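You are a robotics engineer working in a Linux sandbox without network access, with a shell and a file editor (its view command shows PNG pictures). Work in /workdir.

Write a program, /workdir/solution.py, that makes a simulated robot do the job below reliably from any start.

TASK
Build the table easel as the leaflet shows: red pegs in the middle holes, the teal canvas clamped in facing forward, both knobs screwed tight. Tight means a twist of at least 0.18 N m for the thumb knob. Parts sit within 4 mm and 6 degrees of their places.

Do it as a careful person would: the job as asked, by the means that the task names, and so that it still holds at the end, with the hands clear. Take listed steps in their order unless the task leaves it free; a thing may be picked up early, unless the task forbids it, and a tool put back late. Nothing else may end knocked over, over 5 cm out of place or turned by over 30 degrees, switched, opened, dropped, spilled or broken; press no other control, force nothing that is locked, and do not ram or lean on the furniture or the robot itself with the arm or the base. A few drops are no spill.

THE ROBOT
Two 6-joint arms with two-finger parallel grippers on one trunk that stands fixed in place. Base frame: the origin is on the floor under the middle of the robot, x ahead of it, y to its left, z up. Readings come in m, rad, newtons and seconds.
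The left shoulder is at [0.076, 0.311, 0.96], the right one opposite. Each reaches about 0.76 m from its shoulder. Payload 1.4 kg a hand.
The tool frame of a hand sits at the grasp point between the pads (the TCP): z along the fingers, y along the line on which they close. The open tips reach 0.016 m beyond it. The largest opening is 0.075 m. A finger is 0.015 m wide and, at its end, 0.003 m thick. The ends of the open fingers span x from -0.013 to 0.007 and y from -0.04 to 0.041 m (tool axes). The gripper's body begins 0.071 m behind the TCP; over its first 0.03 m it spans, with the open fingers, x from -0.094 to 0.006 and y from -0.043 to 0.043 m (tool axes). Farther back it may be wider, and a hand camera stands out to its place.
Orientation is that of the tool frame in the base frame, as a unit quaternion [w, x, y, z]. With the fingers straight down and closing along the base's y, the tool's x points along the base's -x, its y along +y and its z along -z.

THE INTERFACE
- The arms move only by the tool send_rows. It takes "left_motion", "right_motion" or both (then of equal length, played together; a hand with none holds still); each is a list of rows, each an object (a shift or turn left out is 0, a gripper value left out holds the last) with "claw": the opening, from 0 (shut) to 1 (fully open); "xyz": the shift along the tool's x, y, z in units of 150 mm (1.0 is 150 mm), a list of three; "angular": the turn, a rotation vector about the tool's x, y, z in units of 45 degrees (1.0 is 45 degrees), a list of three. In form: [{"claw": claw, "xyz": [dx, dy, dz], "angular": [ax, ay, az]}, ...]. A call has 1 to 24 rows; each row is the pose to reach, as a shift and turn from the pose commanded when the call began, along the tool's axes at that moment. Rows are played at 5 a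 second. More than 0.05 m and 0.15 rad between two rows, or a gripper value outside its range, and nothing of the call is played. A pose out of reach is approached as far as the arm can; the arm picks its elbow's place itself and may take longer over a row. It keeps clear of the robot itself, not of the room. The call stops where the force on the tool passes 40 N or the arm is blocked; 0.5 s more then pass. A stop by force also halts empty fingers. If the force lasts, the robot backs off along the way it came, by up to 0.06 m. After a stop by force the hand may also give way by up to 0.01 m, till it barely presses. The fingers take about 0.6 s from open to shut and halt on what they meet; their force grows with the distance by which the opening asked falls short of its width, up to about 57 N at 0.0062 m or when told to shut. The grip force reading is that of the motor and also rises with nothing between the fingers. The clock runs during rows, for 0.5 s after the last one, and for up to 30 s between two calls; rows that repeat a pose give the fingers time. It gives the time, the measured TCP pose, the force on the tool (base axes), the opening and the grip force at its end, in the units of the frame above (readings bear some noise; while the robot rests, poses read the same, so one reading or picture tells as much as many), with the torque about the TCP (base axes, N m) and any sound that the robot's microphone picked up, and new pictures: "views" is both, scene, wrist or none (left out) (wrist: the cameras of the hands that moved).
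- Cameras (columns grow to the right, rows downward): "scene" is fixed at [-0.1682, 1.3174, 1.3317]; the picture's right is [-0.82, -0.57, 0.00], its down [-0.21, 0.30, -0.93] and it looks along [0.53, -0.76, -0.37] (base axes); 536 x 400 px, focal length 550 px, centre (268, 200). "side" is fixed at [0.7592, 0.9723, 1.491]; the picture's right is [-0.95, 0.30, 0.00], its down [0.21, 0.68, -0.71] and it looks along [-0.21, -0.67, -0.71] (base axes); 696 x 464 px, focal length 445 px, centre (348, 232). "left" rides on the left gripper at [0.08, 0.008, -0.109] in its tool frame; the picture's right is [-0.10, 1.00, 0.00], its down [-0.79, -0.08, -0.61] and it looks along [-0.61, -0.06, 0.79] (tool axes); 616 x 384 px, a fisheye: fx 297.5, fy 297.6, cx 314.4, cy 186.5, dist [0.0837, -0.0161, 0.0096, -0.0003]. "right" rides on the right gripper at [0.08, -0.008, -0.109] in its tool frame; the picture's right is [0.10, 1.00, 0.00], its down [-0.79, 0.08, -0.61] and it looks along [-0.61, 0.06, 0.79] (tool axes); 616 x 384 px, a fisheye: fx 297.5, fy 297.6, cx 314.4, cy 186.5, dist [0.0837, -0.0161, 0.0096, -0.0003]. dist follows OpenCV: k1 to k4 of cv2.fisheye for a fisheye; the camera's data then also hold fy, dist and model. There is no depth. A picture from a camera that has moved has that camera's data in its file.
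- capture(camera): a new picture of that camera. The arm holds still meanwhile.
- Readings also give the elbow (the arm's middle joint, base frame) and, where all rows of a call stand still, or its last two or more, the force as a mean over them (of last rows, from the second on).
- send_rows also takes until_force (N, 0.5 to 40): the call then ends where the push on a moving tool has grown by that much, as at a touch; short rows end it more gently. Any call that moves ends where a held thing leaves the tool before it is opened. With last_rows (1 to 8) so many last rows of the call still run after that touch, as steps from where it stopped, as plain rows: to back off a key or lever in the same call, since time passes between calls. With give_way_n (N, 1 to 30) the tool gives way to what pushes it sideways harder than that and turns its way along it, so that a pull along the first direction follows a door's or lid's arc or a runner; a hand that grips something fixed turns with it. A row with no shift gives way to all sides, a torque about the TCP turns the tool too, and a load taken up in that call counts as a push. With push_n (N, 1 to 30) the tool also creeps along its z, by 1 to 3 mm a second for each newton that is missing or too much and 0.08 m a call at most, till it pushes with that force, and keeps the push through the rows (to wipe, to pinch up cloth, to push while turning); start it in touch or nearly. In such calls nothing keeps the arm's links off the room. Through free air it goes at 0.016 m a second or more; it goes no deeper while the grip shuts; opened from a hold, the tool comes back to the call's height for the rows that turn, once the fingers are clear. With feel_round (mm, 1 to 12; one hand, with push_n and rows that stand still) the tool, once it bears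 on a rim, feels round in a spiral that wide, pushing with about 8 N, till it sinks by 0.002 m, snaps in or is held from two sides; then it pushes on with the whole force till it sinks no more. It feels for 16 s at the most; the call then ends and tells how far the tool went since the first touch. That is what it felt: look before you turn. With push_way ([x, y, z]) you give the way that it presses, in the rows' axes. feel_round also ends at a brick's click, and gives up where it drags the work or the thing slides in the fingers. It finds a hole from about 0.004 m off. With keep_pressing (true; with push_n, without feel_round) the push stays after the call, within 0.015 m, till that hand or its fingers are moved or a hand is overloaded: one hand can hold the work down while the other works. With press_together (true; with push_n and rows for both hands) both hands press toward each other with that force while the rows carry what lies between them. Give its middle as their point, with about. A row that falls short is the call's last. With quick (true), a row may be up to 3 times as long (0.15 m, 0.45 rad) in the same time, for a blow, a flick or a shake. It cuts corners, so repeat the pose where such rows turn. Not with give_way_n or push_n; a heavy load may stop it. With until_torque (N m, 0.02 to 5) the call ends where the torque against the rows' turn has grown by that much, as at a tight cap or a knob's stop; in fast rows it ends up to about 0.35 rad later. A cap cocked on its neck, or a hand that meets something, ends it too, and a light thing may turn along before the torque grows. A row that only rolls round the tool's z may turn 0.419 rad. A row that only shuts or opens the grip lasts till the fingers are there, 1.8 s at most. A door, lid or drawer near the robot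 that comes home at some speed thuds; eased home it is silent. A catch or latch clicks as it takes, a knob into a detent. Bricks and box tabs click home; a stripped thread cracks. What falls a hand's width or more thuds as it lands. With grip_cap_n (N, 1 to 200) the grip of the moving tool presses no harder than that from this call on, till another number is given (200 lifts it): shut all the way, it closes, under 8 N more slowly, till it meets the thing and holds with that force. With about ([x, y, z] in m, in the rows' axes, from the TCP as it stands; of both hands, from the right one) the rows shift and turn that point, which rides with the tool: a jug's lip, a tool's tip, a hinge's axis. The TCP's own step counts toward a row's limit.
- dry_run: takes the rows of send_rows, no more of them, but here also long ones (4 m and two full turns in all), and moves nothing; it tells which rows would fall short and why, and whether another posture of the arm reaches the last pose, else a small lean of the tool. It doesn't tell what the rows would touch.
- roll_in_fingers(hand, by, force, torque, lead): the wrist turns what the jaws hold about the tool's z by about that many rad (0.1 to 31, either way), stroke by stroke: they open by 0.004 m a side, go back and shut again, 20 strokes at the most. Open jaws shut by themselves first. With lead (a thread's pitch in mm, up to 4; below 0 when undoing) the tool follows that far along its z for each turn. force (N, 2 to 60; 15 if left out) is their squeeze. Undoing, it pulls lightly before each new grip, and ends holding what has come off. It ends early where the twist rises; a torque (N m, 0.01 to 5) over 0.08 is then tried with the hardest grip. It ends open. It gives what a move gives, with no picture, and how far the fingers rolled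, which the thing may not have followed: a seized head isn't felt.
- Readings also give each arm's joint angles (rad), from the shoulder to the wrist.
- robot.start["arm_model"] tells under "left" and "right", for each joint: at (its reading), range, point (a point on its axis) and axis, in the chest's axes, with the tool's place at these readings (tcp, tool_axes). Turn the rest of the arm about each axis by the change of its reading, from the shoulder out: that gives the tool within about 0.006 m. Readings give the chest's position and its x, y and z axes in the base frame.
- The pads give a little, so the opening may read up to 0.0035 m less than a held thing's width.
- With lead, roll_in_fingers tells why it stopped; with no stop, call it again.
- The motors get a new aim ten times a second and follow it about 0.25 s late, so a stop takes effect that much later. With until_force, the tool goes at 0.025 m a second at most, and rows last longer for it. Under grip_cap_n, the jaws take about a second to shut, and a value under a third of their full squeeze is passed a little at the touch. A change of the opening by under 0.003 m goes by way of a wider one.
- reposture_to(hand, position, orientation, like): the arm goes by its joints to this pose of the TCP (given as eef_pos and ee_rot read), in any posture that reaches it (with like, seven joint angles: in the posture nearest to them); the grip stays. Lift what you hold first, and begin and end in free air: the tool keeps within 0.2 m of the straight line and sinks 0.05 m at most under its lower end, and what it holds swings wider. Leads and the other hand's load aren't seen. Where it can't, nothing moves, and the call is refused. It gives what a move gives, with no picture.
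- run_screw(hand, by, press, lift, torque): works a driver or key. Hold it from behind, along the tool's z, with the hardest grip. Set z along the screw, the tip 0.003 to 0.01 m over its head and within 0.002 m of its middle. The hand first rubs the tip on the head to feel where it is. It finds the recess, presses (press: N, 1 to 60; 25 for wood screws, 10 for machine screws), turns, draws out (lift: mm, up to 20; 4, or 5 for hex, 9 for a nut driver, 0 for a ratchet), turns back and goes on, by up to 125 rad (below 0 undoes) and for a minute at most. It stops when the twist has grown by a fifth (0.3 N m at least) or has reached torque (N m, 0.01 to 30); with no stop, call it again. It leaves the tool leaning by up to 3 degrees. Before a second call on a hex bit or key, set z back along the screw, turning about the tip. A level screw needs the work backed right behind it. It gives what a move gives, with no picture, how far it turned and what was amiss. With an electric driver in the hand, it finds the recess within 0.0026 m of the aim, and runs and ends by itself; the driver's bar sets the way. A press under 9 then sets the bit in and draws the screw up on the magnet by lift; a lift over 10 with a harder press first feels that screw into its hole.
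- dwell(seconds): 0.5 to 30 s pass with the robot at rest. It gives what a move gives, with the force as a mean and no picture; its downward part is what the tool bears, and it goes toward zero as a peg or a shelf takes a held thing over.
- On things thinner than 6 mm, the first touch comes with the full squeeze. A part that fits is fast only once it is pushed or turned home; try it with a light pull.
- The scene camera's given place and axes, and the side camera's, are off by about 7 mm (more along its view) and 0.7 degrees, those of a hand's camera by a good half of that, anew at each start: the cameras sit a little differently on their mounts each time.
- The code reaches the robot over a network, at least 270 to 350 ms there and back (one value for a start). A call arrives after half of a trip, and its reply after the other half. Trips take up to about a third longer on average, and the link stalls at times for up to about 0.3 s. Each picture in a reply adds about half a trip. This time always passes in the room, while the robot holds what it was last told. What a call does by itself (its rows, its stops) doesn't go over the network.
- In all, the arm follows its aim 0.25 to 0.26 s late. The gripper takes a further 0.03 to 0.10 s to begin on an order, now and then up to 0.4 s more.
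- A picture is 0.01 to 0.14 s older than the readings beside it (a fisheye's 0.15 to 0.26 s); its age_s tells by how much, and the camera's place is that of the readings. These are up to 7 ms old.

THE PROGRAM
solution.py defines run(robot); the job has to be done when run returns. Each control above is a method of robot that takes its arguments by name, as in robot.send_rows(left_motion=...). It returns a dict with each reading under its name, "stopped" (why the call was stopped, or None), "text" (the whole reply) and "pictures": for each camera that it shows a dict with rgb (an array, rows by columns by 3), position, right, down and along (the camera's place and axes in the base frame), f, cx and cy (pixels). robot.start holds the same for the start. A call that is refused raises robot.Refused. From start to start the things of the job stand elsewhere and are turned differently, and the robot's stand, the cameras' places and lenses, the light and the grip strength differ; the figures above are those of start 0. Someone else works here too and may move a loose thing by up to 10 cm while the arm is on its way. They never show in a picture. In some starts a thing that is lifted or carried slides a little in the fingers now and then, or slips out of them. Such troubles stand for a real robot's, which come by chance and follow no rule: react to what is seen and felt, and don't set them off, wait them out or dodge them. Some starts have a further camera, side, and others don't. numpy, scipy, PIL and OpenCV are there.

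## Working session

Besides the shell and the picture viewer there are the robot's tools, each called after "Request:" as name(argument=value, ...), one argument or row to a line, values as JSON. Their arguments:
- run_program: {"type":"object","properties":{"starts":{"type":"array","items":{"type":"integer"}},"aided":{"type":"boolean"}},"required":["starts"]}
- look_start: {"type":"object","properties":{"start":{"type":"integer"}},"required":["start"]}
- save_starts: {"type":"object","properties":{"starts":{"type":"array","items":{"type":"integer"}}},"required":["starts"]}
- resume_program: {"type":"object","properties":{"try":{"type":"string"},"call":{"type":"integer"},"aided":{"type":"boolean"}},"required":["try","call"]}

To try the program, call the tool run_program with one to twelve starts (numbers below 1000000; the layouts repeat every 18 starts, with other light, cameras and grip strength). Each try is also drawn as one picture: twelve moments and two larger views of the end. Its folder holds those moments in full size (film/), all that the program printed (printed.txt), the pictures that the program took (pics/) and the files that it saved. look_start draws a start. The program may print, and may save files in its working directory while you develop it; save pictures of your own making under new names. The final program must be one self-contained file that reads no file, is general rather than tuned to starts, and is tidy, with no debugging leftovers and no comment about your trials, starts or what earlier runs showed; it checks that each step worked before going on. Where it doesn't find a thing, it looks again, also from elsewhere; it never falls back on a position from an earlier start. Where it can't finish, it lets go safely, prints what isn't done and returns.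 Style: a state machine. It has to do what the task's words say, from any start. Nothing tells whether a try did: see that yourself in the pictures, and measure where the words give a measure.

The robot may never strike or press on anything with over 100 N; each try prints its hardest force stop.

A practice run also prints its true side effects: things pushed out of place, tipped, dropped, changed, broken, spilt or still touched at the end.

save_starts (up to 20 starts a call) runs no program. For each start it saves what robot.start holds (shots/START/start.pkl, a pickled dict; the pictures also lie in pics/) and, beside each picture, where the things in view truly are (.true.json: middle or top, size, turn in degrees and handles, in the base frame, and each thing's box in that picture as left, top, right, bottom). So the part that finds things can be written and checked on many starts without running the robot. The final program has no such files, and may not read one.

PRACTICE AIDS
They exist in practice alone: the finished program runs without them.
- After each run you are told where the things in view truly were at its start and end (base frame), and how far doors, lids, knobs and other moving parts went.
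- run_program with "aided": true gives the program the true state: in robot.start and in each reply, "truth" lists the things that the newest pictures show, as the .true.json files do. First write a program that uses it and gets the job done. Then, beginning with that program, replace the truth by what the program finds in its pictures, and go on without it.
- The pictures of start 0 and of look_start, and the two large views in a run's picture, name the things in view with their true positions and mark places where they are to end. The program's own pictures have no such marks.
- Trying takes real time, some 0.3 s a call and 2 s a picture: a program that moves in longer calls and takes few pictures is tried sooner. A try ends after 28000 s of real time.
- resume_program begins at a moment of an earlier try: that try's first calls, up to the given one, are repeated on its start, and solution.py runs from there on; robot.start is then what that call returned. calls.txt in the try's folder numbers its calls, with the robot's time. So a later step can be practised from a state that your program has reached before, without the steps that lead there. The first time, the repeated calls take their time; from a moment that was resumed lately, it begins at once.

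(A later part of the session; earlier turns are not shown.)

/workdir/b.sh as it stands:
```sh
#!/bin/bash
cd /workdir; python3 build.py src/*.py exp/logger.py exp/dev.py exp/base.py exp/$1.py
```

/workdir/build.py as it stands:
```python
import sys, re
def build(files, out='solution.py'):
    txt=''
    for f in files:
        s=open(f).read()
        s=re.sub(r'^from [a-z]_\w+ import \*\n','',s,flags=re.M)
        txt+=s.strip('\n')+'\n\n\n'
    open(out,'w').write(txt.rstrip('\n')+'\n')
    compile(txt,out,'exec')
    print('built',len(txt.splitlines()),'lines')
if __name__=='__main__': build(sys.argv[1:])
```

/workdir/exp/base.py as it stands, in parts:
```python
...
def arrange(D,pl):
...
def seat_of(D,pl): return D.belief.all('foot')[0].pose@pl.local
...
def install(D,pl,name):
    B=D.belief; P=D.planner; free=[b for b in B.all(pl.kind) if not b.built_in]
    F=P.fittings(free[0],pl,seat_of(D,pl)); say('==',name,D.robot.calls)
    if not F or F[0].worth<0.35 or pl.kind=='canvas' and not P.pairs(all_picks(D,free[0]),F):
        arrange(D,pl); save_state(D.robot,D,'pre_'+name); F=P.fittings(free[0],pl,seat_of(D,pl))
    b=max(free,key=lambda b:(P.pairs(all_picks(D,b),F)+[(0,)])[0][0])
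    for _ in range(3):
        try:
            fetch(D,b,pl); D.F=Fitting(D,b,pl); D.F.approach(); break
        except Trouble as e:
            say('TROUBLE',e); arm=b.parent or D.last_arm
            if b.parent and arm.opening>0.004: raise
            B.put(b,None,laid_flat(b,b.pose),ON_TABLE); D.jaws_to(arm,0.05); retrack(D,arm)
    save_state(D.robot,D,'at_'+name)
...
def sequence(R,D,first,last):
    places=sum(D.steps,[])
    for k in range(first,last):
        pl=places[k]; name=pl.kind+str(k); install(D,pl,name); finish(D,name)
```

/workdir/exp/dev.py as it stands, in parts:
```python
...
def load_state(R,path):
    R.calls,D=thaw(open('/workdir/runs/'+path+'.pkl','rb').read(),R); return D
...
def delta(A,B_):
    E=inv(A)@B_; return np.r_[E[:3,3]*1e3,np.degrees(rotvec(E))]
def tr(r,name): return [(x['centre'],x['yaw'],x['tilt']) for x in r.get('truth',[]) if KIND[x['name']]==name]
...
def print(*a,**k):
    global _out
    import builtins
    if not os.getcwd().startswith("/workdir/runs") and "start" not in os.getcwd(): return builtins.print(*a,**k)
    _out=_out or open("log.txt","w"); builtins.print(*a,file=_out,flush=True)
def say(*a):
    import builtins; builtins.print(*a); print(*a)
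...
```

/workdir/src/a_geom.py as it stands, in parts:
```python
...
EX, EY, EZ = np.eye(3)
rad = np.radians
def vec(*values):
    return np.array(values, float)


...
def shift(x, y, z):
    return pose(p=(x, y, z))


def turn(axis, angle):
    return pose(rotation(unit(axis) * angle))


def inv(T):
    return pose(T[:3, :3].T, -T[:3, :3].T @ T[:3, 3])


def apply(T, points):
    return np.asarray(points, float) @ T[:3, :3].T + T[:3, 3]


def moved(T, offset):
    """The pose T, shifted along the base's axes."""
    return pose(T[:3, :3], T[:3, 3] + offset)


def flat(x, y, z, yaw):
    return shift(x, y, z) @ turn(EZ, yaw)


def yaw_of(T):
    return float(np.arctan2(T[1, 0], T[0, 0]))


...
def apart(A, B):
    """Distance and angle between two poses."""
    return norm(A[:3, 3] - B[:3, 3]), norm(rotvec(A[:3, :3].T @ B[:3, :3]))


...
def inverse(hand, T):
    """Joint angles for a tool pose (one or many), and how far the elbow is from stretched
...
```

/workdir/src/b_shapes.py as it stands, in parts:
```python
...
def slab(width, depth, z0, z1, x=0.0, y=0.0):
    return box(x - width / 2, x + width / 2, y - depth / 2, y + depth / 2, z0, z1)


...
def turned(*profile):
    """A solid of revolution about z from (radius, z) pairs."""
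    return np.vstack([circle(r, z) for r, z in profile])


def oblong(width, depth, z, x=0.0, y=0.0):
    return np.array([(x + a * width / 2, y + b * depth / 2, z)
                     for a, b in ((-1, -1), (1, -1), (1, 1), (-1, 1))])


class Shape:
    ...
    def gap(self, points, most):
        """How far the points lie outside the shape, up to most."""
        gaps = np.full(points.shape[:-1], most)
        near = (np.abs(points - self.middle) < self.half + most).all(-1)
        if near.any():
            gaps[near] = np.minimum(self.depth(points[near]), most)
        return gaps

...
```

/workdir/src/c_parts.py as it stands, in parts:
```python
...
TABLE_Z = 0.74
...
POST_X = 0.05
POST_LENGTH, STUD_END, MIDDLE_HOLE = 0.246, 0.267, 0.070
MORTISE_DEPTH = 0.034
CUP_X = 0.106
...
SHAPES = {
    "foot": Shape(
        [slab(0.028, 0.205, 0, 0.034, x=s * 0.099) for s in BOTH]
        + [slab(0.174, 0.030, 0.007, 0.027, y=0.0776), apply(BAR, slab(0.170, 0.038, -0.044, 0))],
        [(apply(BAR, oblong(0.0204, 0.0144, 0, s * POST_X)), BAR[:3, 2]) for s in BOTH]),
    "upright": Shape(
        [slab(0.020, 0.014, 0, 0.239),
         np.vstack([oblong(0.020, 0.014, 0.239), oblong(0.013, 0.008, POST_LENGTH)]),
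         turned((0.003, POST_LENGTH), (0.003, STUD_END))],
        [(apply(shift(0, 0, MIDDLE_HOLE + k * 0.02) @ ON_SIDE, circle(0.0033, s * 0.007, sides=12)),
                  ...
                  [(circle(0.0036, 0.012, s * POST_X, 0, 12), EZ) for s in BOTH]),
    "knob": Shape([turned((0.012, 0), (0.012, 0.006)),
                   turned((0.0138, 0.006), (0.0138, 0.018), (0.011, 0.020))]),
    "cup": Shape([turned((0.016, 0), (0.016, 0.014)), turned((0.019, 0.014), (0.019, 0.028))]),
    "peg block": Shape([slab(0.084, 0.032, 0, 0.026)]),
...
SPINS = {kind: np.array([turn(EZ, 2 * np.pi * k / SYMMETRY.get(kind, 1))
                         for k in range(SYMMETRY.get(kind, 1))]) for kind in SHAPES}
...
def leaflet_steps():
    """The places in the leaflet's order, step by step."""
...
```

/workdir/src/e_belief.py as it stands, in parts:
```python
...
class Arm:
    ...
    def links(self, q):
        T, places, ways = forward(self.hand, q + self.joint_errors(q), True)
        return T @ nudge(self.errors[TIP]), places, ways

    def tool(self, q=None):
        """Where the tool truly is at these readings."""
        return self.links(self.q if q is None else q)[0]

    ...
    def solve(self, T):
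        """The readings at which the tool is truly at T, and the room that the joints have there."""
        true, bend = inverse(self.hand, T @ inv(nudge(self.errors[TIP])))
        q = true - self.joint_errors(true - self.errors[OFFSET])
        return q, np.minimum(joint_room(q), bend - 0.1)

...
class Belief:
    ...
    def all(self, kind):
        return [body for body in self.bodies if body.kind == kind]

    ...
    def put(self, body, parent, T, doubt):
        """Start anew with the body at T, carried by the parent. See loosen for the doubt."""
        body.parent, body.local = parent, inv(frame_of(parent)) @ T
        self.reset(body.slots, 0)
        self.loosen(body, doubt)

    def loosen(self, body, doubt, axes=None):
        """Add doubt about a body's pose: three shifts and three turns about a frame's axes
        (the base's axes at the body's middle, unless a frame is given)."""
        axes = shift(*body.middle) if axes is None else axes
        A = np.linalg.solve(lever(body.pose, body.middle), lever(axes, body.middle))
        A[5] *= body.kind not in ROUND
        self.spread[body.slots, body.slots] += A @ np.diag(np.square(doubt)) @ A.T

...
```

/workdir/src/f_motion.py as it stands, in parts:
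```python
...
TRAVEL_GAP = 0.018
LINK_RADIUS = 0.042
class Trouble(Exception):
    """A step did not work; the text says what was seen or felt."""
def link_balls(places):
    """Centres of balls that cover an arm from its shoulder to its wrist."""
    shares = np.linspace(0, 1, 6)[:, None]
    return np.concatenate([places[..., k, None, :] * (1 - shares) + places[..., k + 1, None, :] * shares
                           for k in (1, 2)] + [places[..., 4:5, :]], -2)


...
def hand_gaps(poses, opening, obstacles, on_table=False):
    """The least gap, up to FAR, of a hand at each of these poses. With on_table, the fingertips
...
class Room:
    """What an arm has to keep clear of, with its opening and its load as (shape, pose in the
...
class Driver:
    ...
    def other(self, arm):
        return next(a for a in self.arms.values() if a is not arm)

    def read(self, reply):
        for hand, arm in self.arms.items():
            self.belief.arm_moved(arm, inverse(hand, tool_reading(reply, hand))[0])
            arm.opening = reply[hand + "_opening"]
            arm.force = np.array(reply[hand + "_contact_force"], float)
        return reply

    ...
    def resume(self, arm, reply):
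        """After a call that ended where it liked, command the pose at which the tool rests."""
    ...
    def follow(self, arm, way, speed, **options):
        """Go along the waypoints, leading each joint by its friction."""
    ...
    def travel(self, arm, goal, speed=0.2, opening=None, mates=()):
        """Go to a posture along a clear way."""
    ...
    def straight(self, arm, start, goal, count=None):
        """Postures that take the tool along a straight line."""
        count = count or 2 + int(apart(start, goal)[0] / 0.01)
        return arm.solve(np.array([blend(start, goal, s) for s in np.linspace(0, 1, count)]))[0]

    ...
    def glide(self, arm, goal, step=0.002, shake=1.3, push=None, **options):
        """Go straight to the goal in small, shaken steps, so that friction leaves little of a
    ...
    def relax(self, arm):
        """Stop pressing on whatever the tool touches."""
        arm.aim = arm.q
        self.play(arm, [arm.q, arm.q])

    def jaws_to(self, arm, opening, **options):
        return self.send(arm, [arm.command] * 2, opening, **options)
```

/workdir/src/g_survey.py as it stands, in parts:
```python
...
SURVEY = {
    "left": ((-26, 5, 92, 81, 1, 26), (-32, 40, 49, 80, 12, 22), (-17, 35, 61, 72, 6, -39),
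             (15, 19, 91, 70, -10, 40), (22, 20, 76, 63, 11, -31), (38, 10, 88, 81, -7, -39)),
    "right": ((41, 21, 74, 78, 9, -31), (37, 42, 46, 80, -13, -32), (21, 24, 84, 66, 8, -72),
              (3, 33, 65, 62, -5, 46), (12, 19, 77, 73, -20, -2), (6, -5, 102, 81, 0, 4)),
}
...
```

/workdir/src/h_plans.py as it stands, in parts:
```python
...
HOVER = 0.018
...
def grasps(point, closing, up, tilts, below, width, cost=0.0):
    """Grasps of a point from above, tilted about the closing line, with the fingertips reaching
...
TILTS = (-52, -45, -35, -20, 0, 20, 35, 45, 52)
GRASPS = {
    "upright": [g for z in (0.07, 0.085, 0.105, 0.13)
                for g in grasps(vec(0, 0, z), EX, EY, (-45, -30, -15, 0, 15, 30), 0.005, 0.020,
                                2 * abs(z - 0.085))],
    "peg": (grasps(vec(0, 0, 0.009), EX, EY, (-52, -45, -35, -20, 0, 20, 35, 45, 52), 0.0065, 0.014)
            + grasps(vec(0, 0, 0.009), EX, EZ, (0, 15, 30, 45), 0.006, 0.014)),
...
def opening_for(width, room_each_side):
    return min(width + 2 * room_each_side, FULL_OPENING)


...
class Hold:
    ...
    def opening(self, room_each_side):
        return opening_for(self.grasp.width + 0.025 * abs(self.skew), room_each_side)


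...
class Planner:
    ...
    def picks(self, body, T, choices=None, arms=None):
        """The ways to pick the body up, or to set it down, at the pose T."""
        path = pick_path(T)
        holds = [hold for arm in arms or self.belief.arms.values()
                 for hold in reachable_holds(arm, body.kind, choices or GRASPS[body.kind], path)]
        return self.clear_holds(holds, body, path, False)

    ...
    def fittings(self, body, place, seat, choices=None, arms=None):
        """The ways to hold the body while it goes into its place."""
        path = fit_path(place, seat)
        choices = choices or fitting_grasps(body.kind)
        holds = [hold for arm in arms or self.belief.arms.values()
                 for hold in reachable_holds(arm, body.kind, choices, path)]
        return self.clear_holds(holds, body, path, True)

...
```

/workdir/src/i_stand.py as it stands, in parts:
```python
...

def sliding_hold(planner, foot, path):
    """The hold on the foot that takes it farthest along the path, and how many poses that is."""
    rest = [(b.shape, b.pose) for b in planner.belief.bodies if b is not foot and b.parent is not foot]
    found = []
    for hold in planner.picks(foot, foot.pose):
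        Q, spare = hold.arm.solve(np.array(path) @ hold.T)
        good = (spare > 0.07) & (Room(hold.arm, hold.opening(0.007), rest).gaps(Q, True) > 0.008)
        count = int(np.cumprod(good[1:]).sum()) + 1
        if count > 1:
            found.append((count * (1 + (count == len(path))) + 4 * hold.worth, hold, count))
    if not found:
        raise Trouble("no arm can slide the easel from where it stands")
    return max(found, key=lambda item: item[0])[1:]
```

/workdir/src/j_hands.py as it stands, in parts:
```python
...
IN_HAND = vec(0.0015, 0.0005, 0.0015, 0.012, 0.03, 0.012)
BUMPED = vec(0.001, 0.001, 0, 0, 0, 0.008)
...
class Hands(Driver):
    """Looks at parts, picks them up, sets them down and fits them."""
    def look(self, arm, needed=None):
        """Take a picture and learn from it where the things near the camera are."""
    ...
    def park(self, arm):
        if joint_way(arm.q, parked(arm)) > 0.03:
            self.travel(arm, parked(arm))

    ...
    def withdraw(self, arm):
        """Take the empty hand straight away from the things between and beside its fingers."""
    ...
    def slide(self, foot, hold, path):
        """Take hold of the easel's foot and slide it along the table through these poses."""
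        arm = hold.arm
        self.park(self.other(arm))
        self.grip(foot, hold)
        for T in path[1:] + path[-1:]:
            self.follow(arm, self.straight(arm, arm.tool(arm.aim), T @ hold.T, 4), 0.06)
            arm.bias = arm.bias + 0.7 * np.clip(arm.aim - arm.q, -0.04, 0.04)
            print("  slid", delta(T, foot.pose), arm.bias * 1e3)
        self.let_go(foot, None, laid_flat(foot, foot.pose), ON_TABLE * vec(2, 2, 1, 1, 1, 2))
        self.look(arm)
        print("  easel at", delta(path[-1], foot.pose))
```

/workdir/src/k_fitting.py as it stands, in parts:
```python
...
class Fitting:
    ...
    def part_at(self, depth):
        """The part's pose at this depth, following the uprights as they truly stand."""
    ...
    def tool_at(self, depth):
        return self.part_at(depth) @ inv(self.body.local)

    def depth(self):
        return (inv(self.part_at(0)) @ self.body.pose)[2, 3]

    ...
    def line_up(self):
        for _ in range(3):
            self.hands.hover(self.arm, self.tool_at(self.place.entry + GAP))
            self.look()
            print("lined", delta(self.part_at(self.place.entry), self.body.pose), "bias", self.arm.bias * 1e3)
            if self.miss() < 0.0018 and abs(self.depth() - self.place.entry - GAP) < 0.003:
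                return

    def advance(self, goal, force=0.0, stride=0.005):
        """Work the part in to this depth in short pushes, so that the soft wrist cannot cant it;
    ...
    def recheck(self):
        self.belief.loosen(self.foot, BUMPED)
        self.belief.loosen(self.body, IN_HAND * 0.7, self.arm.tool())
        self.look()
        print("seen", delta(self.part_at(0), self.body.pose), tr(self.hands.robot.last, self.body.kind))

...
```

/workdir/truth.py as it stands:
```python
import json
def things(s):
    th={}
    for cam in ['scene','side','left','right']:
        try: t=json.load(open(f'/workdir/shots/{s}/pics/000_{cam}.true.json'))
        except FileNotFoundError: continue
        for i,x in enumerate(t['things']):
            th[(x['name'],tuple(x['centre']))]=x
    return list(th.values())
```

```bash
cd /workdir; python3 - <<'E'
import re
s=open('src/c_parts.py').read()
s=s.replace("POST_LENGTH, STUD_END, MIDDLE_HOLE = 0.246, 0.267, 0.070\nMORTISE_DEPTH = 0.034","POST_LENGTH, STUD_END, MIDDLE_HOLE = 0.2455, 0.267, 0.070\nMORTISE_DEPTH = 0.0378")
s=s.replace("""[slab(0.020, 0.014, 0, 0.239),
         np.vstack([oblong(0.020, 0.014, 0.239), oblong(0.013, 0.008, POST_LENGTH)]),
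         turned((0.003, POST_LENGTH), (0.003, STUD_END))],""","""[slab(0.020, 0.014, 0, 0.234),
         np.vstack([oblong(0.020, 0.014, 0.234), oblong(0.012, 0.0075, POST_LENGTH)]),
         turned((0.0026, POST_LENGTH), (0.0026, STUD_END - 0.003), (0.0008, STUD_END))],""")
s=s.replace("""[turned((0.012, 0), (0.012, 0.006)),
                   turned((0.0138, 0.006), (0.0138, 0.018), (0.011, 0.020))]""","""[turned((0.0078, 0), (0.0078, 0.005)),
                   turned((0.0136, 0.005), (0.0136, 0.018), (0.010, 0.020))]""")
s=s.replace("""[turned((0.016, 0), (0.016, 0.014)), turned((0.019, 0.014), (0.019, 0.028))]""","""[turned((0.0125, 0), (0.0145, 0.003), (0.0145, 0.013)),
                  turned((0.019, 0.013), (0.019, 0.028))]""")
open('src/c_parts.py','w').write(s)
E
cat > exp/e12.py <<'E'
def survey_only(R):
    D=Hands(R); L,Rr=D.arms['left'],D.arms['right']
    for a in (Rr,L):
        D.park(D.other(a))
        for q in SURVEY[a.hand]:
            D.travel(a,rad(q)); R.capture(camera=a.hand)
def rolled(K,tool,angle): return K@turn(EZ,-angle)@inv(K)@tool
def span(arm,K,tool):
    A=rad(np.arange(-240,241,4)); Q,sp=arm.solve(np.array([rolled(K,tool,a) for a in A])); i=j=len(A)//2
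    while i>0 and sp[i-1]>0.06 and abs(Q[i-1,5]-Q[i,5])<1: i-=1
    while j<len(A)-1 and sp[j+1]>0.06 and abs(Q[j+1,5]-Q[j,5])<1: j+=1
    return A[i],A[j]
def tq(D,arm):
    r=D.robot.last; return 'twist %.3f lag %s force %s'%(np.array(r[arm.hand+'_wrist_torque'])@arm.tool()[:3,2],(inverse(arm.hand,arm.command)[0]-arm.q)*1e3,arm.force)
def state(D,F):
    F.belief.loosen(F.foot,BUMPED*2); F.look(); r=D.robot.capture(camera='scene'); print('  depth %.1f'%(F.depth()*1e3),delta(F.part_at(0),F.body.pose),tr(r,'knob'),tr(r,'foot'))
def stroke(D,F,a1,sink,**o):
    arm=F.arm; K=F.part_at(F.depth()); tool=K@inv(F.body.local)
    n=2+int(abs(a1)/0.1); Q=arm.solve(np.array([moved(rolled(K,tool,a1*s),-K[:3,2]*sink*min(1,0.5+s)) for s in np.linspace(0,1,n)]))[0]
    try: D.follow(arm,Q,0.1,**o); print('  stroke',tq(D,arm)); return False
    except Trouble as e: print('  STOP',e,D.robot.log[-2][2]['text'][:900]); return True
def knob(D,pl,name,own):
    install(D,pl,name); F=D.F; arm=F.arm; B=D.belief; b=F.body
    print('opening',arm.opening)
    K=F.part_at(pl.entry+HOVER); a0,a1=span(arm,K,arm.tool()); say('span',np.degrees([a0,a1]))
    if own:
        F.spin=F.spin@turn(EZ,-a0-0.1); D.follow(arm,D.straight(arm,arm.tool(),F.tool_at(pl.entry+HOVER),20),0.15); F.look()
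    F.line_up(); D.glide(arm,F.tool_at(pl.entry-0.003),0.002); print(' in',delta(F.part_at(0),b.pose))
    F.advance(0.002,1.0,0.003); F.recheck(); state(D,F)
    if own:
        for k in range(16):
            a0,a1=span(arm,b.pose,arm.tool()); stop=stroke(D,F,a1,0.002,until_torque=0.25)
            F.spin=F.spin@turn(EZ,-(yaw_of(inv(b.pose)@F.part_at(0))))
            g=b.local; d=F.depth(); print('stroke',k,np.degrees(a1),'depth %.1f'%(d*1e3))
            D.relax(arm); D.jaws_to(arm,0.042); B.put(b,F.foot,F.part_at(d),np.zeros(6)); B.loosen(b,(0.001,0.001,0.002,0.02,0.02,0),b.pose)
            state(D,F)
            if stop: break
            K=b.pose; G=GRASPS['knob'][0].T; spin=min(SPINS['knob'],key=lambda s:apart(K@s@G,arm.tool())[1]); tool=K@spin@G
            a0,a1=span(arm,K,tool); D.follow(arm,arm.solve(np.array([rolled(K,tool,a) for a in np.linspace(0,a0,20)]))[0],0.2)
            D.glide(arm,rolled(K,tool,a0)); D.look(arm); K=b.pose; D.glide(arm,rolled(K,K@spin@G,a0)); D.jaws_to(arm,0.0); print('  opening',arm.opening)
            B.put(b,arm,K@spin@turn(EZ,-a0),np.zeros(6)); B.loosen(b,IN_HAND,arm.tool()); F.spin=turn(EZ,yaw_of(inv(F.part_at(0)@inv(F.spin))@b.pose))
    else:
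        for k in range(10):
            r=D.robot.roll_in_fingers(hand=arm.hand,by=6.28,torque=0.25,lead=1.0); print(r['text']); D.read(r); D.resume(arm,r)
            if b.parent is arm: B.put(b,F.foot,F.part_at(F.depth()),np.zeros(6))
            B.loosen(b,(0.001,0.001,0.002,0.02,0.02,0),b.pose); state(D,F)
            if 'twist' in r['text'].split('time_s')[0].lower() and k>0 and F.depth()<0.001: break
            K=b.pose; G=GRASPS['knob'][0].T; h=D.planner.fittings(b,pl,K,None,[arm])[0]
            spin=min(SPINS['knob'],key=lambda s:apart(K@s@G,arm.tool())[1]); print('  off',delta(K@spin@G,arm.tool())); D.glide(arm,K@spin@G)
    b.built_in=True; pl.body=b; D.jaws_to(arm,0.045); D.withdraw(arm)
def main(R):
    if R.start['time_s']<1: return survey_only(R)
    D=load_state(R,'014_start5/ck_rail7'); old=sum(D.steps,[]); D.steps=leaflet_steps(); places=sum(D.steps,[])
    for p,o in zip(places,old): p.body=o.body
    knob(D,places[8],'knob8',True)
    knob(D,places[9],'knob9',False)
    sequence(R,D,10,12)
E
./b.sh e12; ls runs runs/014_start5 | head -60; tail -3 runs/014_start5/calls.txt
```

```text
built 2187 lines
runs:
002_start0
003_start0
004_start4
005_start0
005_start18
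005_start36
006_start4
007_start1
008_start0
009_start0
009_start18
009_start36
009_start54
010_start0
011_start10
011_start5
012_start0
012_start10
012_start5
013_start5
014_start10
014_start5

runs/014_start5:
calls.txt
ck_at_canvas5.pkl
ck_at_clamp6.pkl
ck_at_ledge4.pkl
ck_at_peg2.pkl
ck_at_peg3.pkl
ck_at_rail7.pkl
ck_at_upright0.pkl
ck_at_upright1.pkl
ck_cal.pkl
ck_canvas5.pkl
ck_clamp6.pkl
ck_ledge4.pkl
ck_peg2.pkl
ck_peg3.pkl
ck_pre_ledge4.pkl
ck_rail7.pkl
ck_upright0.pkl
ck_upright1.pkl
film
film.png
log.pkl
log.txt
pics
printed.txt
solution.py
441 972.5 s capture
442 973.3 s capture
443 976.8 s send_rows
```

Request:
resume_program(
  try="014_start5",
  call=443,
  aided=true,
)

```text
start 5: the program ran to its end; ended at 1060 s after 31 calls; force stops 1, the hardest at 40 N; side effects: easel upright1 is still touched; easel ledge is still touched; easel peg1 does not stay where it was left; easel canvas does not stay where it was left; easel ledge does not stay where it was left; easel upright0 does not stay where it was left; picture: runs/015_start5/film.png
truly, at the start (base frame, m): easel foot middle [0.511, 0.158, 0.769], turned -88.0 degrees; easel upright middle [0.474, 0.339, 0.747], turned -97.0 degrees; stop peg middle [0.534, -0.037, 0.747], turned 66.0 degrees; palette cup middle [0.429, -0.203, 0.754], turned 31.0 degrees; easel upright middle [0.47, 0.418, 0.747], turned -96.0 degrees; stop peg middle [0.62, -0.239, 0.747], turned 166.0 degrees; palette cup middle [0.614, -0.312, 0.754], turned -18.0 degrees; easel ledge middle [0.47, 0.512, 0.75], turned -7.0 degrees; teal canvas middle [0.664, -0.067, 0.797], turned -112.0 degrees; canvas clamp middle [0.416, -0.015, 0.749], turned -11.0 degrees; head rail middle [0.514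, -0.116, 0.746], turned 175.0 degrees; thumb knob middle [0.391, -0.113, 0.75], turned -3.0 degrees; thumb knob middle [0.351, -0.165, 0.75], turned -51.0 degrees; peg block middle [0.562, -0.225, 0.753], turned -90.0 degrees; canvas block middle [0.664, -0.067, 0.753], turned -112.0 degrees
truly, at the end (base frame, m): easel foot middle [0.447, 0.12, 0.776], turned 70.0 degrees; easel upright middle [0.431, 0.072, 0.895], turned 70.0 degrees; stop peg middle [0.405, 0.232, 0.747], turned 112.0 degrees; palette cup middle [0.429, -0.203, 0.754], turned 31.0 degrees; easel upright middle [0.465, 0.166, 0.895], turned 70.0 degrees; stop peg middle [0.484, 0.16, 0.833], turned 71.0 degrees; palette cup middle [0.614, -0.312, 0.754], turned -18.0 degrees; easel ledge middle [0.469, 0.112, 0.845], turned 71.0 degrees; teal canvas middle [0.458, 0.101, 0.898], turned 70.0 degrees; canvas clamp middle [0.449, 0.118, 0.953], turned 71.0 degrees; head rail middle [0.453, 0.125, 0.746], turned 141.0 degrees; thumb knob middle [0.391, -0.113, 0.75], turned -3.0 degrees; thumb knob middle [0.351, -0.165, 0.75], turned -51.0 degrees; canvas block middle [0.664, -0.067, 0.753], turned -112.0 degrees; easel leaflet middle [0.759, 0.442, 0.873], turned -86.0 degrees
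== knob8 443
TROUBLE no clear way for the left arm
TROUBLE no clear way for the left arm
TROUBLE no clear way for the left arm
span [ -40.0    0.0]
FAILED Trouble('the left arm was stopped: stopped in row 9 (left hand): the force on the tool passed its limit at 40 N (the readings are from after the stop); the commanded pose is now the measured one')
```

```bash
cd /workdir; ls -t runs | head -3; cat runs/$(ls -t runs | head -1)/log.txt | cut -c1-330 | tail -150
```

```text
015_start5
014_start5
014_start10
== knob8 443
arrange 11 [ 414.9  159.3 -275.5] [   6.6    7.3    9.9    9.9] [] t 3.4 1.5
 hold left 28 11
  look l 447 foo 0.77/144 led 0.88/26 upr 0.87/17 upr 0.82/25 can 0.96/92 can 0.09/20 peg 0.67/12
  look l 449 foo 0.66/145 led 0.99/15 upr 0.74/26 can 0.99/83 peg 0.67/10
  grip miss [  -1.2   -1.8   -1.3    0.3   -0.3   -0.1] opening 0.0297
  slid [  -2.9   -4.1    0.4    0.5    1.4    2.5] [  -0.8   -3.0    5.0    9.7  -23.0  -21.5]
  slid [   0.3   -6.3    0.5    0.4    0.8    2.5] [  -4.9   -1.4    4.4   15.1  -40.5  -42.1]
  slid [  -1.5   -3.8    0.7    0.2    0.6    1.1] [  -9.0   -0.1    6.8   18.2  -45.9  -50.6]
  slid [  -3.2    1.3    0.8    0.1    0.8    0.1] [  -6.2    0.7    7.0   26.8  -46.8  -55.6]
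  slid [  -0.0   -1.6    1.4   -0.9   -0.3    1.2] [   3.9    6.5    7.7   25.5  -72.5  -66.9]
  slid [  -0.3   -4.0   11.0   -1.2   -0.5    3.5] [  26.2   34.5    6.4   18.3 -100.5  -94.9]
  slid [ -19.1  -18.4   34.6   -3.7    3.8    3.1] [  48.8   62.5    9.7   46.3 -126.9 -122.9]
  slid [   5.4  -58.5   39.8  -11.3    0.7    3.7] [  29.6   90.5   27.7   74.3 -154.9 -127.3]
  slid [ -18.9   -5.9   16.1   -2.0   10.5   -2.3] [   1.6   62.5   41.3   87.2 -126.9  -99.3]
  slid [ -28.1    6.5   13.9   -0.3   10.3   -1.1] [  -4.0   38.2   37.9   74.2  -98.9  -71.3]
  slid [ -27.2    7.6   12.9    0.4   10.0   -0.7] [  -8.6   16.4   34.1   58.9  -70.9  -43.3]
  look l 466 foo 0.10/157 led 0.91/72 upr 0.54/12 upr 0.09/22 peg 0.55/14
  easel at [ -21.8   12.8    0.2    0.0   -0.1    0.8]
CK pre_knob8 call 466
fetch knob 12 135 (np.float64(0.7837124104331213), 'left', 1)
 stop 1.019203252823779 [ 382.4  -94.8  740.0]
TROUBLE no clear way for the left arm
truth foot [0.402, 0.139, 0.776] 84.0 3 moved [   1.9    0.2    6.5]
fetch knob 16 135 (np.float64(0.8007705469990212), 'left', 1)
TROUBLE no clear way for the left arm
truth foot [0.402, 0.139, 0.776] 84.0 3 moved [   0.0    0.0    6.6]
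fetch knob 16 135 (np.float64(0.8007610627769834), 'left', 1)
TROUBLE no clear way for the left arm
truth foot [0.402, 0.139, 0.776] 84.0 3 moved [   0.0    0.0    6.6]
CK at_knob8 call 472
opening 0.0499
span [ -40.0    0.0]
Traceback (most recent call last):
  File "solution.py", line 2015, in run
    try: main(R)
         ~~~~^^^
  File "solution.py", line 2183, in main
    knob(D,places[8],'knob8',True)
    ~~~~^^^^^^^^^^^^^^^^^^^^^^^^^^
  File "solution.py", line 2155, in knob
    F.spin=F.spin@turn(EZ,-a0-0.1); D.follow(arm,D.straight(arm,arm.tool(),F.tool_at(pl.entry+HOVER),20),0.15); F.look()
                                    ~~~~~~~~^^^^^^^^^^^^^^^^^^^^^^^^^^^^^^^^^^^^^^^^^^^^^^^^^^^^^^^^^^^^^^^^^^
  File "solution.py", line 1160, in follow
    return self.play(arm, np.vstack([Q + leads, Q[-1] + lead]), **options)
           ~~~~~~~~~^^^^^^^^^^^^^^^^^^^^^^^^^^^^^^^^^^^^^^^^^^^^^^^^^^^^^^
  File "solution.py", line 1137, in play
    return self.send(arm, poses, **options)
           ~~~~~~~~~^^^^^^^^^^^^^^^^^^^^^^^
  File "solution.py", line 1113, in send
    raise Trouble(f"the {arm.hand} arm was stopped: {reply['stopped']}")
<run_path>.Trouble: the left arm was stopped: stopped in row 9 (left hand): the force on the tool passed its limit at 40 N (the readings are from after the stop); the commanded pose is now the measured one

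FAILED Trouble('the left arm was stopped: stopped in row 9 (left hand): the force on the tool passed its limit at 40 N (the readings are from after the stop); the commanded pose is now the measured one')
```

View /workdir/runs/015_start5/film.png

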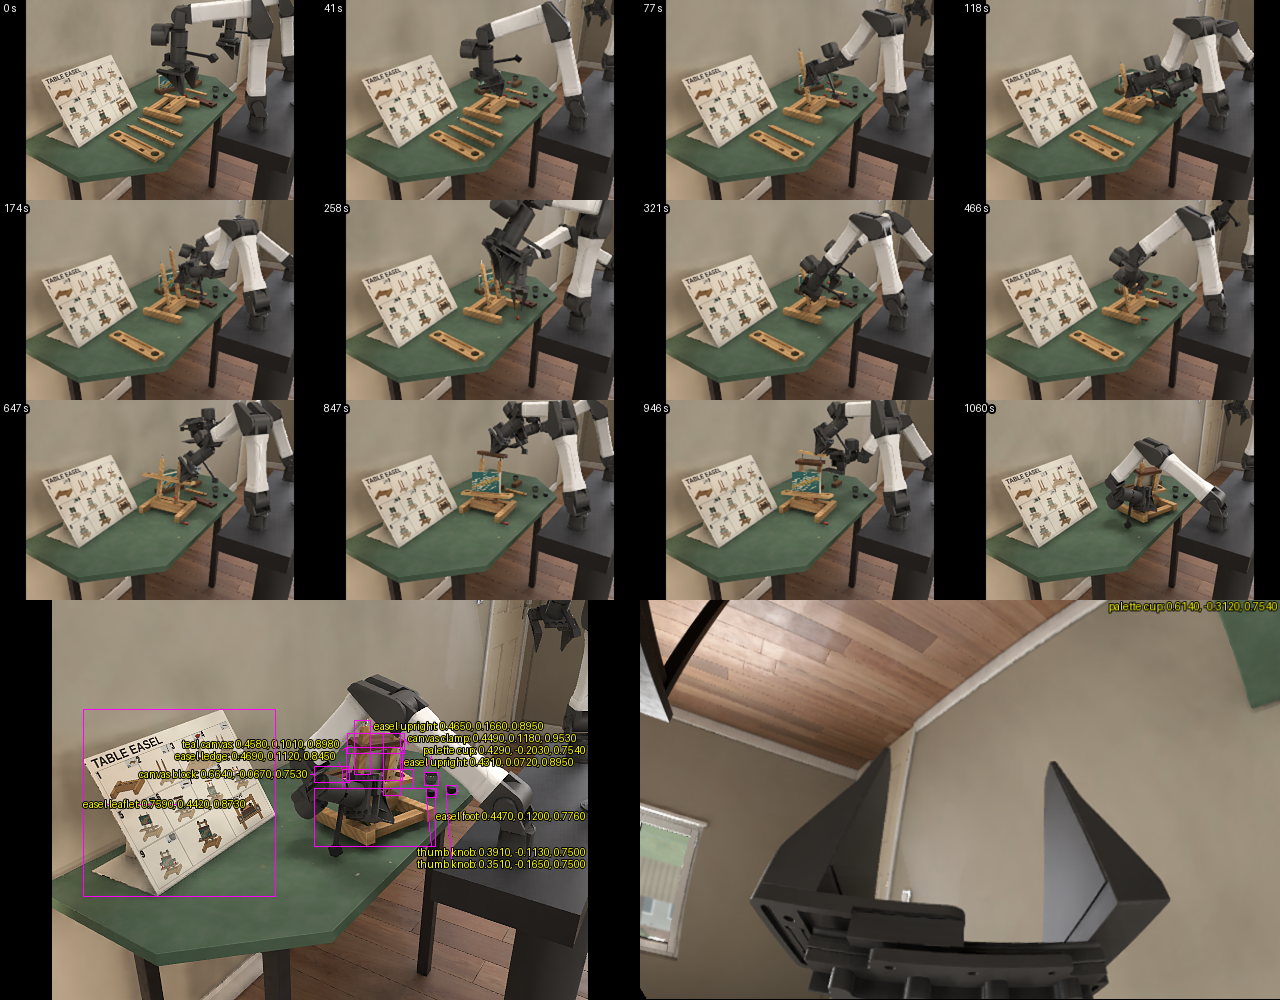

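```bash
cd /workdir; python3 - <<'E'
s=open('src/i_stand.py').read()
old=s[s.index("def sliding_hold"):]
new='''def sliding_hold(planner, foot, path):
    """The hold on the foot that takes it farthest along the path, and how many poses that is."""
    easel = [b for b in planner.belief.bodies if b is foot or b.parent is foot]
    rest = [(b.shape, b.pose) for b in planner.belief.bodies if b not in easel]
    path, found = np.array(path), []
    for hold in planner.picks(foot, foot.pose):
        Q, spare = hold.arm.solve(path @ hold.T)
        balls = (link_balls(hold.arm.links(Q)[1]) - path[:, None, :3, 3]) @ path[:, :3, :3]
        gaps = np.min([b.shape.gap(apply(inv(b.pose) @ foot.pose, balls), 0.1).min(1) for b in easel], 0)
        good = ((spare > 0.07) & (gaps > LINK_RADIUS + TRAVEL_GAP)
                & (Room(hold.arm, hold.opening(0.007), rest).gaps(Q, True) > 0.008))
        count = int(np.cumprod(good[1:]).sum()) + 1
        if count > 1:
            found.append((count * (1 + (count == len(path))) + 4 * hold.worth, hold, count))
    if not found:
        raise Trouble("no arm can slide the easel from where it stands")
    return max(found, key=lambda item: item[0])[1:]
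'''
open('src/i_stand.py','w').write(s.replace(old,new))
s=open('src/j_hands.py').read()
s=s.replace('''            print("  slid", delta(T, foot.pose), arm.bias * 1e3)
''','''            print("  slid", delta(T, foot.pose), arm.bias * 1e3)
            if apart(T, foot.pose)[0] > 0.013:
                break
''')
open('src/j_hands.py','w').write(s)
s=open('exp/base.py').read()
s=s.replace("if b.parent and arm.opening>0.004: raise","if b.parent and arm.opening>0.004 or 'no clear' in str(e): raise")
open('exp/base.py','w').write(s)
E
cat > t.py <<'E'
from dev import *
class R_: pass
D=load_state(R_(),'014_start5/ck_rail7'); old=sum(D.steps,[]); D.steps=leaflet_steps(); places=sum(D.steps,[])
for p,o in zip(places,old): p.body=o.body
exec(open('exp/base.py').read())
B=D.belief; foot=B.all('foot')[0]
def slide(foot,h,path):
    Q=h.arm.solve(np.array(path)@h.T)[0]; print(np.degrees(Q[[0,-1]])); foot.local=path[-1]
D.slide=slide
arrange(D,places[8])
for pl in places[8:]:
    b=B.all(pl.kind)[0]; F=D.planner.fittings(b,pl,seat_of(D,pl)); print(pl.kind,[(h.arm.hand,round(h.worth,2)) for h in F[:3]])
E
export OMP_NUM_THREADS=1 OPENBLAS_NUM_THREADS=1; python3 t.py
```

```text
Traceback (most recent call last):
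  File "/workdir/t.py", line 10, in <module>
    arrange(D,places[8])
    ~~~~~~~^^^^^^^^^^^^^
  File "<string>", line 24, in arrange
NameError: name '_time' is not defined. Did you mean: 'time'?
```

```bash
cd /workdir; sed -i 's/^class R_: pass/import time as _time\nclass R_: pass/' t.py; export OMP_NUM_THREADS=1 OPENBLAS_NUM_THREADS=1; python3 t.py
```

```text
arrange 11 [ 414.9  159.3 -275.5] [   6.6    7.3    9.9    9.9] [] t 3.7 1.8
 hold left 73 4
[[   9.3   46.8  108.4   28.9  -36.2   85.1]
 [  11.2   69.5   60.7   73.4  -28.8   48.4]]Traceback (most recent call last):
  File "/workdir/t.py", line 11, in <module>
    arrange(D,places[8])
    ~~~~~~~^^^^^^^^^^^^^
  File "<string>", line 33, in arrange
  File "/workdir/src/i_stand.py", line 138, in sliding_hold
    raise Trouble("no arm can slide the easel from where it stands")
f_motion.Trouble: no arm can slide the easel from where it stands
```

```bash
cd /workdir; cat > t.py <<'E'
from dev import *
import time as _time
class R_: pass
D=load_state(R_(),'014_start5/ck_rail7'); B=D.belief; arm=D.arms['left']; arm.errors[:]=0
places=sum(leaflet_steps(),[])[:8]
st=shift(0,0,TABLE_Z); easel=[(SHAPES['foot'],st)]+[(SHAPES[p.kind],st@p.local) for p in places]
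G=GRASPS['foot']
extra=[g for x in (-0.099, 0.099) for y in (-0.09,0.05,0.092) for g in grasps(vec(x, y, 0.02), EX, EZ, TILTS, 0.015, 0.028, 0.1)]
extra+=[g for x in (-0.06,0.06) for g in grasps(vec(x, 0.0776, 0.02), EY, EZ, TILTS, 0.015, 0.030, abs(x) + 0.03)]
for name,GG in (('now',G),('more',G+extra)):
  ok=[g for g in GG if min(hand_gaps(np.array([moved(st@g.T,z*EZ) for z in (0,0.012,0.04)]),opening_for(g.width,0.007),easel,True))>0.003]
  print(name,len(ok),len(GG))
  Ts=np.array([g.T for g in ok])
  print('     '+' '.join('%3d'%y for y in range(0,360,10)))
  for r in np.arange(0.30,0.62,0.03):
    row=[]
    for yaw in range(0,360,10):
        F=flat(0.06+r,0.3,TABLE_Z,rad(yaw)); Q,sp=arm.solve(F@Ts); balls=apply(st@inv(F),link_balls(arm.links(Q)[1]))
        gaps=np.min([sh.gap(apply(inv(T),balls),0.1).min(1) for sh,T in easel],0)
        row.append(((sp>0.07)&(gaps>0.06)).sum())
    print('%.2f '%r+' '.join('%3d'%n for n in row))
E
export OMP_NUM_THREADS=1 OPENBLAS_NUM_THREADS=1; python3 t.py
```

```text
now 14 108
       0  10  20  30  40  50  60  70  80  90 100 110 120 130 140 150 160 170 180 190 200 210 220 230 240 250 260 270 280 290 300 310 320 330 340 350
0.30   2   2   1   1   1   1   0   0   0   0   0   0   0   1   1   1   1   2   2   3   3   4   3   2   2   1   1   2   1   1   2   2   3   4   3   3
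0.33   2   2   1   1   1   0   0   0   0   0   0   0   0   0   1   1   1   2   2   3   4   4   4   2   2   1   1   2   1   1   2   2   4   4   4   3
0.36   2   1   1   1   0   0   0   0   0   0   0   0   0   0   0   1   1   1   2   3   4   4   4   3   1   2   2   2   2   2   1   3   4   4   4   3
0.39   1   1   1   0   0   0   0   0   0   0   0   0   0   0   0   0   1   1   1   3   4   4   4   3   2   2   2   2   2   2   2   3   4   4   4   3
0.42   1   1   1   0   0   0   0   0   0   0   0   0   0   0   0   0   1   1   1   3   4   4   4   3   2   2   2   2   2   2   2   3   4   4   4   3
0.45   1   1   0   0   0   0   0   0   0   0   0   0   0   0   0   0   0   1   1   2   4   4   4   3   2   2   2   2   2   2   2   3   4   4   4   2
0.48   1   1   0   0   0   0   0   0   0   0   0   0   0   0   0   0   0   1   1   2   2   4   3   2   2   2   2   2   2   2   2   2   3   4   2   2
0.51   1   0   0   0   0   0   0   0   0   0   0   0   0   0   0   0   0   0   1   2   2   2   3   2   2   2   2   2   2   2   2   2   3   2   2   2
0.54   1   0   0   0   0   0   0   0   0   0   0   0   0   0   0   0   0   0   1   2   2   2   3   2   2   2   2   2   2   2   2   2   3   2   2   2
0.57   0   0   0   0   0   0   0   0   0   0   0   0   0   0   0   0   0   0   0   2   2   2   1   2   2   2   2   2   2   2   2   2   1   2   2   2
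0.60   0   0   0   0   0   0   0   0   0   0   0   0   0   0   0   0   0   0   0   2   2   2   1   1   2   2   2   2   2   2   2   1   1   2   2   2
more 32 252
       0  10  20  30  40  50  60  70  80  90 100 110 120 130 140 150 160 170 180 190 200 210 220 230 240 250 260 270 280 290 300 310 320 330 340 350
0.30   6   6   3   3   3   2   0   0   0   0   0   0   0   2   3   3   3   6   6   8  11  14  13   7   7   5   4   4   4   5   7   7  13  14  11   8
0.33   7   5   3   3   2   1   0   0   0   0   0   0   0   1   2   3   3   5   7   9  13  14  14   8   7   4   5   6   5   4   7   8  14  14  13   9
0.36   7   4   3   3   1   1   0   0   0   0   0   0   0   1   1   3   3   4   7  10  13  14  14  10   6   6   7   8   7   6   6  10  14  14  13  10
0.39   5   3   3   1   1   0   0   0   0   0   0   0   0   0   1   1   3   3   5  11  14  14  14  11   7   7   8   8   8   7   7  11  14  14  14  11
0.42   3   3   3   1   0   0   0   0   0   0   0   0   0   0   0   1   3   3   3   8  14  14  14  11   8   8   8   8   8   8   8  11  14  14  14   8
0.45   3   3   1   1   0   0   0   0   0   0   0   0   0   0   0   1   1   3   3   6  14  14  14  11   8   8   8   8   8   8   8  11  14  14  14   6
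0.48   3   3   1   0   0   0   0   0   0   0   0   0   0   0   0   0   1   3   3   6   7  14  12   9   8   8   8   8   8   8   8   9  12  14   7   6
0.51   3   1   0   0   0   0   0   0   0   0   0   0   0   0   0   0   0   1   3   7   7   8  12   8   8   8   8   8   8   8   8   8  12   8   7   7
0.54   4   1   0   0   0   0   0   0   0   0   0   0   0   0   0   0   0   1   4   7   7   7  11   8   8   8   8   8   8   8   8   8  11   7   7   7
0.57   2   0   0   0   0   0   0   0   0   0   0   0   0   0   0   0   0   0   2   7   7   7   4   8   8   8   8   8   8   8   8   8   4   7   7   7
0.60   0   0   0   0   0   0   0   0   0   0   0   0   0   0   0   0   0   0   0   7   7   7   4   6   8   8   8   8   8   8   8   6   4   7   7   7
```

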